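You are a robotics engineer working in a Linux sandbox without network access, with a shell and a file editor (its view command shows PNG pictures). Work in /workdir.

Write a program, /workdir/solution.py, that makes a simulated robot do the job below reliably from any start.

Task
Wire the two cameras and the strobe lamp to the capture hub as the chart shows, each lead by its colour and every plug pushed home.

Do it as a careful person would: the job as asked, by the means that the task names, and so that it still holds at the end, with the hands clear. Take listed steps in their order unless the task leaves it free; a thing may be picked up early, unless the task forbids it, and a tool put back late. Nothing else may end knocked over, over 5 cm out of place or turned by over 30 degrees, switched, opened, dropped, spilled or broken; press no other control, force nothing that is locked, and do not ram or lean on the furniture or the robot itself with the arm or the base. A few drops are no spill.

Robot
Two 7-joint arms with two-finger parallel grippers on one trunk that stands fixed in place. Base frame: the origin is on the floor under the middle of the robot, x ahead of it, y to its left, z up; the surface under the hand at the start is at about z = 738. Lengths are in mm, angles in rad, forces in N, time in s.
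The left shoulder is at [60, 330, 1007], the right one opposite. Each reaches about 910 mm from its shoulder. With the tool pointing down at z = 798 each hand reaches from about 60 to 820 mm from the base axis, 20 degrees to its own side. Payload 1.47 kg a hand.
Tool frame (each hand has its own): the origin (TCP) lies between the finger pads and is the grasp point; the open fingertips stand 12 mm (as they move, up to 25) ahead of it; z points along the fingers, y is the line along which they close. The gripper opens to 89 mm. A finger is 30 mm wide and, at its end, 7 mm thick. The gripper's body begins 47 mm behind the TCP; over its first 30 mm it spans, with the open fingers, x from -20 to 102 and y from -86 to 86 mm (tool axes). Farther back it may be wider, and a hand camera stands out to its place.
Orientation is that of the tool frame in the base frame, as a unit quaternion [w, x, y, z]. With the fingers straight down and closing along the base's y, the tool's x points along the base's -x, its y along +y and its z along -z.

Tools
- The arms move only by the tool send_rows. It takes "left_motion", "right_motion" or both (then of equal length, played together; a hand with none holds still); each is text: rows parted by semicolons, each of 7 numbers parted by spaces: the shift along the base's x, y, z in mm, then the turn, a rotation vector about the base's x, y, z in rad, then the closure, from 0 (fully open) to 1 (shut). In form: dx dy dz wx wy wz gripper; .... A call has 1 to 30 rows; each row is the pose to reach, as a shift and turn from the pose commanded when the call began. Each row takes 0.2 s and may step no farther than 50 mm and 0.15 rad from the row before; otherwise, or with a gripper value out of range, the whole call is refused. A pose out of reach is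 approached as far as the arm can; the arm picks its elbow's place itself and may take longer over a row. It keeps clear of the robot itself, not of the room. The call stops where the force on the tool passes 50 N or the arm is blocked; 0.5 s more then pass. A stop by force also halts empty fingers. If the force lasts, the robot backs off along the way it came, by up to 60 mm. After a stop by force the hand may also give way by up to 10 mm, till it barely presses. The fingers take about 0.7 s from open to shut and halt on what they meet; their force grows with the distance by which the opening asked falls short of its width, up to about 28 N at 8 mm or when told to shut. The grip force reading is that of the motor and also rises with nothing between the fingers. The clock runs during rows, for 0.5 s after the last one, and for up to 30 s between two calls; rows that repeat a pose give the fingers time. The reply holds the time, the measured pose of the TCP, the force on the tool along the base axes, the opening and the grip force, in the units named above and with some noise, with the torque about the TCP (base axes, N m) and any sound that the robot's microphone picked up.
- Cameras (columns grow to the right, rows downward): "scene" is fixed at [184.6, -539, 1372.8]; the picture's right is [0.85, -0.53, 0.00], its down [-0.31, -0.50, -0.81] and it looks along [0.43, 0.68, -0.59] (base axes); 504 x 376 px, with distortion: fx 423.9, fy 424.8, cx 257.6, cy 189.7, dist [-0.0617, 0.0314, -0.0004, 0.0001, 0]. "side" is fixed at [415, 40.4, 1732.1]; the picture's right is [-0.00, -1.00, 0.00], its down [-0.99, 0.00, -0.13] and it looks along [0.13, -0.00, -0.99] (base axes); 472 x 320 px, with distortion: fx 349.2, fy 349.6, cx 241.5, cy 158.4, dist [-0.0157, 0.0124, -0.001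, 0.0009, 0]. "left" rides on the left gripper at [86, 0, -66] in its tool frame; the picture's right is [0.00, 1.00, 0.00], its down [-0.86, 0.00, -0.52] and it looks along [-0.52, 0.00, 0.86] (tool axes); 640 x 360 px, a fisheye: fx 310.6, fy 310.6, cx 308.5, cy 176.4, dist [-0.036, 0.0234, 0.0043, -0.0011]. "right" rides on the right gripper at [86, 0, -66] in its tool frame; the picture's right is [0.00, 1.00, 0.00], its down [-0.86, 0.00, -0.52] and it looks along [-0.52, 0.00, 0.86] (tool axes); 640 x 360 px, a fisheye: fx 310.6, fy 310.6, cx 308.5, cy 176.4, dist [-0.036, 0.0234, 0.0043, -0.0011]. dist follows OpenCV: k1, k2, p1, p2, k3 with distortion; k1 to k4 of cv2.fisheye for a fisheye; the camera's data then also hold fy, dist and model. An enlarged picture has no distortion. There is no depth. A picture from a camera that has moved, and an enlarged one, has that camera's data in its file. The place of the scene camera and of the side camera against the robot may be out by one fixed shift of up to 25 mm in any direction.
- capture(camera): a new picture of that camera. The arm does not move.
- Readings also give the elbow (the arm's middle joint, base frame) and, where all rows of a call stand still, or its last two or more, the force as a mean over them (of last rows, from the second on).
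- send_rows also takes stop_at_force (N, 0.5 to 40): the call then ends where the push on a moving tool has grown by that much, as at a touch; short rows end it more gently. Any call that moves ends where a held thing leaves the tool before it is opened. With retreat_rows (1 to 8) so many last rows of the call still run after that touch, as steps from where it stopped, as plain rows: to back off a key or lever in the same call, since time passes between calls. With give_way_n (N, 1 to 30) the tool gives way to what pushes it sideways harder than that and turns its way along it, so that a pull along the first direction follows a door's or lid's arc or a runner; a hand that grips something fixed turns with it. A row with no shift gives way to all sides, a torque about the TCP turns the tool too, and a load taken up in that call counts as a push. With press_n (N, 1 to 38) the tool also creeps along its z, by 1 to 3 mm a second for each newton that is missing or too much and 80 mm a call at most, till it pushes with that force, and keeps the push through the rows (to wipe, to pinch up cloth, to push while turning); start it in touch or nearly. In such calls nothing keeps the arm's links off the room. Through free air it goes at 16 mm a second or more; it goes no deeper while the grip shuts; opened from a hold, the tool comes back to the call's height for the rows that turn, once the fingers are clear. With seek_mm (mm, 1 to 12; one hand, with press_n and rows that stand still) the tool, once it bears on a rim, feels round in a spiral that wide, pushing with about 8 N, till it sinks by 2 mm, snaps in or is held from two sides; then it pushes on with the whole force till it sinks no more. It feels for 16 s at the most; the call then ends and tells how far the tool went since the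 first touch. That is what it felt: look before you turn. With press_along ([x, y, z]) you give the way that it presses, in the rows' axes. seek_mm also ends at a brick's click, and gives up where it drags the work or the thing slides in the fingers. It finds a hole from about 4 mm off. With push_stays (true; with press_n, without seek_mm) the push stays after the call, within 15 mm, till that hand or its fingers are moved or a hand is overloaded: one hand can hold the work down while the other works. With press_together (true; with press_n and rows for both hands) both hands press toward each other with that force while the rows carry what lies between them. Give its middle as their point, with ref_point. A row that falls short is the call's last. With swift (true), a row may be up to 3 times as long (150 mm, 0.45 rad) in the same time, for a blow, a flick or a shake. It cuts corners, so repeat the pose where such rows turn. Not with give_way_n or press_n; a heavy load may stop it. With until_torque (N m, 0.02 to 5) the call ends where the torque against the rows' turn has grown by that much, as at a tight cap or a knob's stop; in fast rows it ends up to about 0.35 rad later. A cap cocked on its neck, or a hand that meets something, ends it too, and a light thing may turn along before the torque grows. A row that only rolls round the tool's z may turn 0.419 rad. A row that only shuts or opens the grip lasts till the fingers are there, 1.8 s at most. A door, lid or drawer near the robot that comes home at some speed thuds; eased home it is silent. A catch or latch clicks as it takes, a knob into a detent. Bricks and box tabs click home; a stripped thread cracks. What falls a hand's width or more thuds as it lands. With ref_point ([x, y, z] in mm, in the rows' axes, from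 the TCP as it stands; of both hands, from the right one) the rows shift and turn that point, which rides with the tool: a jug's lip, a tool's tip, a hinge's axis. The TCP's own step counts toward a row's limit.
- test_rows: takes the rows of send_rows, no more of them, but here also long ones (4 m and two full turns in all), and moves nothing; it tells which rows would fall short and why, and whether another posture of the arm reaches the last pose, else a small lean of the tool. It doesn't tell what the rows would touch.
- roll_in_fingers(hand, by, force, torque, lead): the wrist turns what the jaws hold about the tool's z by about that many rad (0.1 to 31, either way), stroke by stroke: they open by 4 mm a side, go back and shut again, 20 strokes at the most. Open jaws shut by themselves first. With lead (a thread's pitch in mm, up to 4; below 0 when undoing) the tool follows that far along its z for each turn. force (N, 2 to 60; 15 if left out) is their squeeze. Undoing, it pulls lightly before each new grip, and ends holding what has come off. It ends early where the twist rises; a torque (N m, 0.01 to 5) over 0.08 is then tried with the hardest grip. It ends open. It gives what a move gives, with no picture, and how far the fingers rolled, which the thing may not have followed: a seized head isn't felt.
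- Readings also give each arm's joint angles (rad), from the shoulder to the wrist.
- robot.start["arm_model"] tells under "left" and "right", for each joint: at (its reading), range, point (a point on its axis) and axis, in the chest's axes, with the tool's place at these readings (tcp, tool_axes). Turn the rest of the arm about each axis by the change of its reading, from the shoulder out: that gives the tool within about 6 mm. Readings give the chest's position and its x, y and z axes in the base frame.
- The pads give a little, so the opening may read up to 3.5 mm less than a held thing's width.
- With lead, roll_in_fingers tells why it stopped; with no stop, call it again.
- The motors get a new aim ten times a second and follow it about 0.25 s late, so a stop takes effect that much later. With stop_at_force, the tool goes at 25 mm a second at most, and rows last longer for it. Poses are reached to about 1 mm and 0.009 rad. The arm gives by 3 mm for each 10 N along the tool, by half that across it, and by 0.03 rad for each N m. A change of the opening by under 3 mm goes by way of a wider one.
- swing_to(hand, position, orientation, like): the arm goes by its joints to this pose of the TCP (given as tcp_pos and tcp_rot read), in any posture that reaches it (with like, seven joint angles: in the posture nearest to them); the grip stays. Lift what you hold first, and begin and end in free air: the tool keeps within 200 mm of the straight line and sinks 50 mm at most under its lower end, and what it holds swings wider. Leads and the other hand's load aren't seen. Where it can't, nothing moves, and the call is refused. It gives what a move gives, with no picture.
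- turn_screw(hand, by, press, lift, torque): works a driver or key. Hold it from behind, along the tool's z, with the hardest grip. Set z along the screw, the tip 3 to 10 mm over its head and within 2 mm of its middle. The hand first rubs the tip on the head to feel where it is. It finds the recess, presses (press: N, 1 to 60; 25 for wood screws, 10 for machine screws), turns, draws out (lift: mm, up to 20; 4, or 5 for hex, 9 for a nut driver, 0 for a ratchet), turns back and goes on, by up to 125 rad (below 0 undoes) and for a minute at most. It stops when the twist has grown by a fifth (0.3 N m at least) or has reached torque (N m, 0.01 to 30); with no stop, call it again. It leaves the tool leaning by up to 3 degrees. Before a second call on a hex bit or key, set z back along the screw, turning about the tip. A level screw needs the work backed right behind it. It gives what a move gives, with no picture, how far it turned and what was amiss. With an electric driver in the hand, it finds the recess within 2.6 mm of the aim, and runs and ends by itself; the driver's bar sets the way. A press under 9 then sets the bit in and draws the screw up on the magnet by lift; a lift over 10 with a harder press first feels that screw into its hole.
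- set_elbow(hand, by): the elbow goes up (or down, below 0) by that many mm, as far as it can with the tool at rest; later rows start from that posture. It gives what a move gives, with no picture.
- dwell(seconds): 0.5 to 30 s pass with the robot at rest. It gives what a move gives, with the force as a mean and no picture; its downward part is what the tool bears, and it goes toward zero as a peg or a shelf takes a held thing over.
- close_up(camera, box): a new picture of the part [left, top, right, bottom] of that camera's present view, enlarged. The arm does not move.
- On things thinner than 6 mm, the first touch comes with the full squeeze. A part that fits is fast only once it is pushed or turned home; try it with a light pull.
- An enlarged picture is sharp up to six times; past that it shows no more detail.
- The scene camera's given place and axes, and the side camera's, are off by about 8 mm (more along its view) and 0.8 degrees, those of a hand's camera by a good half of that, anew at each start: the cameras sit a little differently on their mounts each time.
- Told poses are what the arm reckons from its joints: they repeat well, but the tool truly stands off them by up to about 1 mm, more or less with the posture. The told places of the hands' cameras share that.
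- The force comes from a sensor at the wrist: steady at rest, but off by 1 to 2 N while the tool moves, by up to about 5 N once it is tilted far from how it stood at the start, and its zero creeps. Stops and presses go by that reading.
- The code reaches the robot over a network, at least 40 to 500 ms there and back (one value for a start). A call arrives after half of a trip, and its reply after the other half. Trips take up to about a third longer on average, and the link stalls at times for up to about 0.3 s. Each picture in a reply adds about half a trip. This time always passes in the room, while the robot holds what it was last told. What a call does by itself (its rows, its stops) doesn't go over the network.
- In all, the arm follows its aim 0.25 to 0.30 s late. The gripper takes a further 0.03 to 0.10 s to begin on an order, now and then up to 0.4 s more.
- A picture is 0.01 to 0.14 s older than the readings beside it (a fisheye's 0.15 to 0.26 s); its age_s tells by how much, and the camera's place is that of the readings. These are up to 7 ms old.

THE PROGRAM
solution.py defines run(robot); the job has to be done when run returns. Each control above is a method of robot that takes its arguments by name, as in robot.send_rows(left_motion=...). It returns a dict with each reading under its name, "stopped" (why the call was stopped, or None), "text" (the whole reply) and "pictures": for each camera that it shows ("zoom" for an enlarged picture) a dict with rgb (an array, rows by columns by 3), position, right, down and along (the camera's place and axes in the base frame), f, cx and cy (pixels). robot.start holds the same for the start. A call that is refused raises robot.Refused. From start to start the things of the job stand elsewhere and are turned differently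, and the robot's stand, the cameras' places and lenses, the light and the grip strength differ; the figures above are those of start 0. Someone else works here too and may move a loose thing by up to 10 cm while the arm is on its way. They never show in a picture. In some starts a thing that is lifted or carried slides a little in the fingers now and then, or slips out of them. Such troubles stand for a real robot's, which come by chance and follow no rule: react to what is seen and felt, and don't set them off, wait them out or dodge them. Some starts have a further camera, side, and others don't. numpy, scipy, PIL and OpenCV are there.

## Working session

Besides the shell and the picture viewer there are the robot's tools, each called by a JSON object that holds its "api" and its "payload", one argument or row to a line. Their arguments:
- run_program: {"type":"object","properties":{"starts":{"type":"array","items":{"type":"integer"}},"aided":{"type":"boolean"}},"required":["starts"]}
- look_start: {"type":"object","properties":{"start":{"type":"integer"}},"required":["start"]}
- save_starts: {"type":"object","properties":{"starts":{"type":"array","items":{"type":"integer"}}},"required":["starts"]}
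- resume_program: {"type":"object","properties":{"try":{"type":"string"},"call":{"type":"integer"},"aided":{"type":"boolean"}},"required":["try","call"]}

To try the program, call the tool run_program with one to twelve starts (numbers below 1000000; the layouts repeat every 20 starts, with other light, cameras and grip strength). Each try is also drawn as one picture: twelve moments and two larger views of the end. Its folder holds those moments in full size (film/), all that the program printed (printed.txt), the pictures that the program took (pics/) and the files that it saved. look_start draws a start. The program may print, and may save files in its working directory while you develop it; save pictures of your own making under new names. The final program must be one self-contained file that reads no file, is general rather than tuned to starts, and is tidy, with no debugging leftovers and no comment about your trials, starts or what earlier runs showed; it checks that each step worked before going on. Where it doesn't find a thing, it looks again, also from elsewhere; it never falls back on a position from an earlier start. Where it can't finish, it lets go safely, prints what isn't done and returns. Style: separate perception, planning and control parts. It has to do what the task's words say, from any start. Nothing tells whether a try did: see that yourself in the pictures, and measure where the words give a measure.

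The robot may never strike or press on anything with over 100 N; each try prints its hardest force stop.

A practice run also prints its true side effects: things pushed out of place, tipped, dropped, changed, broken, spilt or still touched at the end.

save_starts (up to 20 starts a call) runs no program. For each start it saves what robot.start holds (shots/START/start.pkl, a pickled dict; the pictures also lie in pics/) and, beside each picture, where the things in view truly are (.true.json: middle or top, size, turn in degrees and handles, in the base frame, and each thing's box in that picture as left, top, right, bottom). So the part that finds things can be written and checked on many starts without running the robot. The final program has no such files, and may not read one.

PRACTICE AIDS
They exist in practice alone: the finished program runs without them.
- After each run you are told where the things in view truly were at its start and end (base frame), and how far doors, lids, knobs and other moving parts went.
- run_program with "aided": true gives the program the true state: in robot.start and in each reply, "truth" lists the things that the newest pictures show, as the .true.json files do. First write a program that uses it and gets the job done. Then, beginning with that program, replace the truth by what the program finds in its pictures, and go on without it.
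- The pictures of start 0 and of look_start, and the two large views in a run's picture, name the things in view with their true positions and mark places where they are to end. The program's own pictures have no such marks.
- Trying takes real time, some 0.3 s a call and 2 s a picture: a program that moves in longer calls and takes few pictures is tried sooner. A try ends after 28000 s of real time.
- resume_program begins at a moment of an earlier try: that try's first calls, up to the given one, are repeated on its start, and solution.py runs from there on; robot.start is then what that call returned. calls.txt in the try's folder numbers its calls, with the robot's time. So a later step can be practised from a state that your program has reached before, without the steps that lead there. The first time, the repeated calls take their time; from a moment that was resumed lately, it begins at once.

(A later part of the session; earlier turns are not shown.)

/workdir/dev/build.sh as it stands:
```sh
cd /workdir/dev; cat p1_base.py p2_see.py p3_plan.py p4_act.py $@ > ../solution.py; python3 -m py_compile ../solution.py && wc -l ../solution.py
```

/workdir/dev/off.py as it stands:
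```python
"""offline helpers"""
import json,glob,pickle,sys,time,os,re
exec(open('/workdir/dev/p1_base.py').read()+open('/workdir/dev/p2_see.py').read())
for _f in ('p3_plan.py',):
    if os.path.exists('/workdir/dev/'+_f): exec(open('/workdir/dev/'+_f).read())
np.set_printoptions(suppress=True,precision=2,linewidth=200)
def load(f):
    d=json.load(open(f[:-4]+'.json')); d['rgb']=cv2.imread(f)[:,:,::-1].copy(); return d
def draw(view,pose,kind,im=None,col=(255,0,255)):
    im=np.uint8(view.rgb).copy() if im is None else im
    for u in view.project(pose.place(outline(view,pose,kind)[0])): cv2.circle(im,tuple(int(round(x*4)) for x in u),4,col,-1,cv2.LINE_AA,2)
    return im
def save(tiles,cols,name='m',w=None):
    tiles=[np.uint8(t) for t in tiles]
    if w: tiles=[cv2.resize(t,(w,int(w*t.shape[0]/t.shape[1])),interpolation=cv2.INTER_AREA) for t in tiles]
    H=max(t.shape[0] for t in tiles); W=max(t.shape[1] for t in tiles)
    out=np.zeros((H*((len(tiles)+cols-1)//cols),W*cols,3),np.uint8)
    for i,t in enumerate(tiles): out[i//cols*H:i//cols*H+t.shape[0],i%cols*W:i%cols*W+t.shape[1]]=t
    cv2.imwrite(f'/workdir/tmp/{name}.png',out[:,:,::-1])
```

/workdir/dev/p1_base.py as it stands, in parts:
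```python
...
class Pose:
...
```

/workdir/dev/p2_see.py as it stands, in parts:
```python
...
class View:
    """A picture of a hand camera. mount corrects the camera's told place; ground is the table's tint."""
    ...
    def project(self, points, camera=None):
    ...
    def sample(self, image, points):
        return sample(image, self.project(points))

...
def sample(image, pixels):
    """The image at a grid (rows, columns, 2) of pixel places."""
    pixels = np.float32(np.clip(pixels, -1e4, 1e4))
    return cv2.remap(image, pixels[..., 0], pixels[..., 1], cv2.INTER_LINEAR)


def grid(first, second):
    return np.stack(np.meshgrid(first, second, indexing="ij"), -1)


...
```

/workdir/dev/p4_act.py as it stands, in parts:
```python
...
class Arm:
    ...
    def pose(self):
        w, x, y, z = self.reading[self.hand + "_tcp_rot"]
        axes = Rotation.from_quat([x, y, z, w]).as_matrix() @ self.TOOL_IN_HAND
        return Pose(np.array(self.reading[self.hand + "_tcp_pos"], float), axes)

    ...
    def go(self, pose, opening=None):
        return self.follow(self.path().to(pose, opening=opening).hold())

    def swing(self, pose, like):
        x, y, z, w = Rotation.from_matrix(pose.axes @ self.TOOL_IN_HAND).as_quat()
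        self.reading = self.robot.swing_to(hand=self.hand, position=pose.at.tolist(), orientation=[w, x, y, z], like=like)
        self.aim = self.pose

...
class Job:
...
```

View /workdir/tmp/m.png

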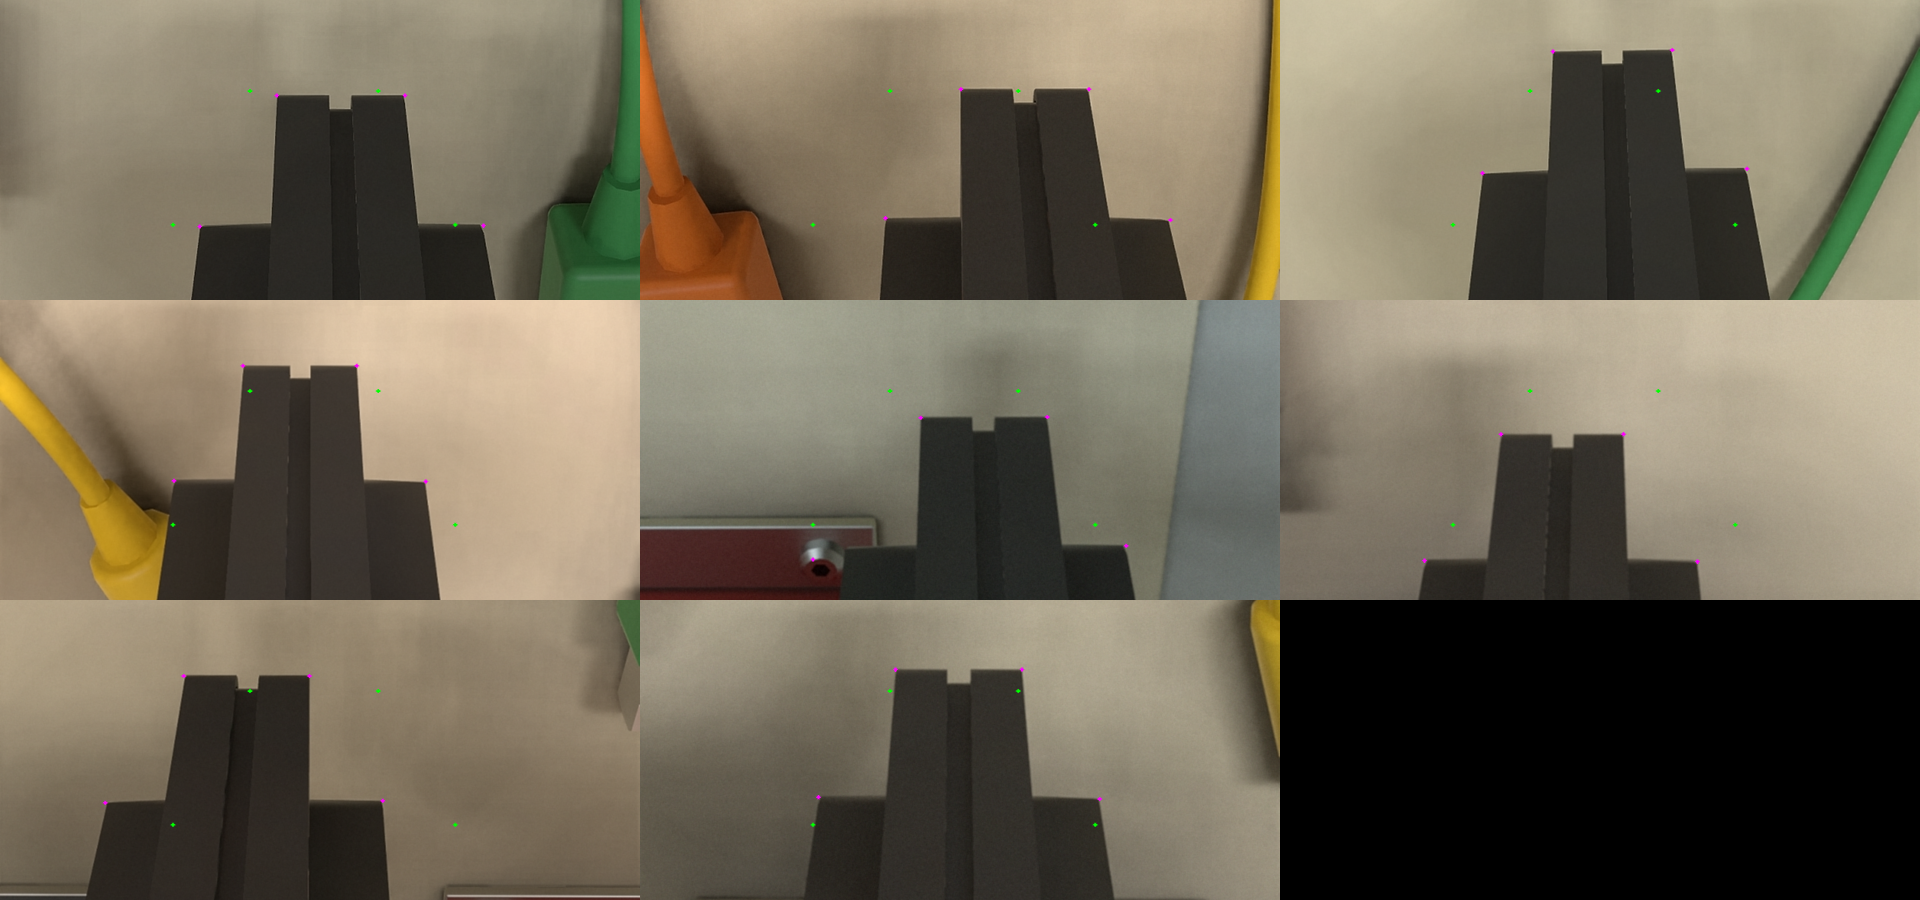

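```bash
cd /workdir/dev; cat > x2.py <<'E'


def run(robot):
    job = Job(robot)
    arm = job.arms["right"]
    sc = View(robot.start["pictures"]["scene"])
    r, d, a = sc.told.axes.T
    at = sc.told.at + 380 * a + 20 * d
    for axes in (np.array([r, a, -d]).T, np.array([-a, r, -d]).T):
        arm.swing(Pose(at, axes), [0.0, -0.3, 0.0, 2.1, 0.0, 1.3, -2.0])
        for opening in (0, 24):
            arm.go(Pose(at, axes), opening)
            u = sc.project(at + 20 * -d)
            robot.close_up(camera="scene", box=[int(u[0]) - 90, int(u[1]) - 90, int(u[0]) + 90, int(u[1]) + 90])
            print(arm.pose.at, arm.width, at)
E
sh build.sh x2.py
```

```text
728 ../solution.py
```

{"api": "run_program", "payload": {
  "starts": [0]
}}

```text
start 0: the program ran to its end; ended at 12 s after 10 calls; force stops 0; side effects: none; picture: runs/009_start0/film.png
truly, at the start (base frame, mm): red lead middle [475.0, 135.0, 743.0]; red plug middle [568.0, 175.0, 747.0], turned -82.0 degrees; red plug middle [576.0, 124.0, 747.0], turned -82.0 degrees; green lead middle [432.0, 259.0, 743.0]; green plug middle [534.0, 279.0, 747.0], turned -94.0 degrees; green plug middle [530.0, 227.0, 747.0], turned -94.0 degrees; blue lead middle [457.0, 49.0, 747.0]; blue plug middle [549.0, 77.0, 748.0], turned 113.0 degrees; blue plug middle [528.0, -8.0, 747.0], turned 47.0 degrees; orange lead middle [474.0, -195.0, 743.0]; orange plug middle [559.0, -137.0, 747.0], turned -70.0 degrees; orange plug middle [576.0, -186.0, 747.0], turned -70.0 degrees; yellow lead middle [501.0, -51.0, 743.0]; yellow plug middle [600.0, -32.0, 747.0], turned -94.0 degrees; yellow plug middle [597.0, -84.0, 747.0], turned -95.0 degrees; marker block middle [564.0, 455.0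, 752.0], turned -96.0 degrees
truly, at the end (base frame, mm): red lead middle [475.0, 135.0, 743.0]; red plug middle [568.0, 175.0, 747.0], turned -82.0 degrees; red plug middle [576.0, 124.0, 747.0], turned -82.0 degrees; green lead middle [432.0, 259.0, 743.0]; green plug middle [534.0, 279.0, 747.0], turned -94.0 degrees; green plug middle [530.0, 227.0, 747.0], turned -94.0 degrees; blue lead middle [457.0, 49.0, 747.0]; blue plug middle [549.0, 77.0, 748.0], turned 113.0 degrees; blue plug middle [528.0, -8.0, 747.0], turned 47.0 degrees; orange lead middle [474.0, -195.0, 743.0]; orange plug middle [559.0, -137.0, 747.0], turned -70.0 degrees; orange plug middle [576.0, -186.0, 747.0], turned -70.0 degrees; yellow lead middle [501.0, -51.0, 743.0]; yellow plug middle [600.0, -32.0, 747.0], turned -94.0 degrees; yellow plug middle [597.0, -84.0, 747.0], turned -95.0 degrees; marker block middle [564.0, 455.0, 752.0], turned -96.0 degrees
[ 341.  -289.  1133.1] 0.0 [ 340.78810085 -288.86597998 1132.30415974]
[ 340.9 -289.  1133.1] 23.9 [ 340.78810085 -288.86597998 1132.30415974]
[ 340.9 -288.7 1132.3] 0.0 [ 340.78810085 -288.86597998 1132.30415974]
[ 340.9 -288.7 1132.3] 23.9 [ 340.78810085 -288.86597998 1132.30415974]
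```

```bash
cd /workdir/dev; cat > t11.py <<'E'
from off import *
sc=View(load('/workdir/runs/009_start0/pics/000_scene.png')); r,d,a=sc.told.axes.T; at=sc.told.at+380*a+20*d
T=[]
for f in sorted(glob.glob('/workdir/runs/009_start0/pics/*zoom.png')):
    v=View(load(f)); g=grid(np.arange(-90,50,0.18),np.arange(-70,70,0.18))
    im=v.sample(v.rgb,at+g[...,:1]*d+g[...,1:]*r); im=np.uint8(np.clip((im/255)**0.55*255,0,255)).copy()
    for k in range(0,141,10):
        p=int(k/0.18); cv2.line(im,(p,0),(p,800),(255,0,255),1); cv2.line(im,(0,p),(800,p),(255,0,255),1)
    T.append(im)
save(T,2)
E
python3 t11.py
```

```text
(no output)
```

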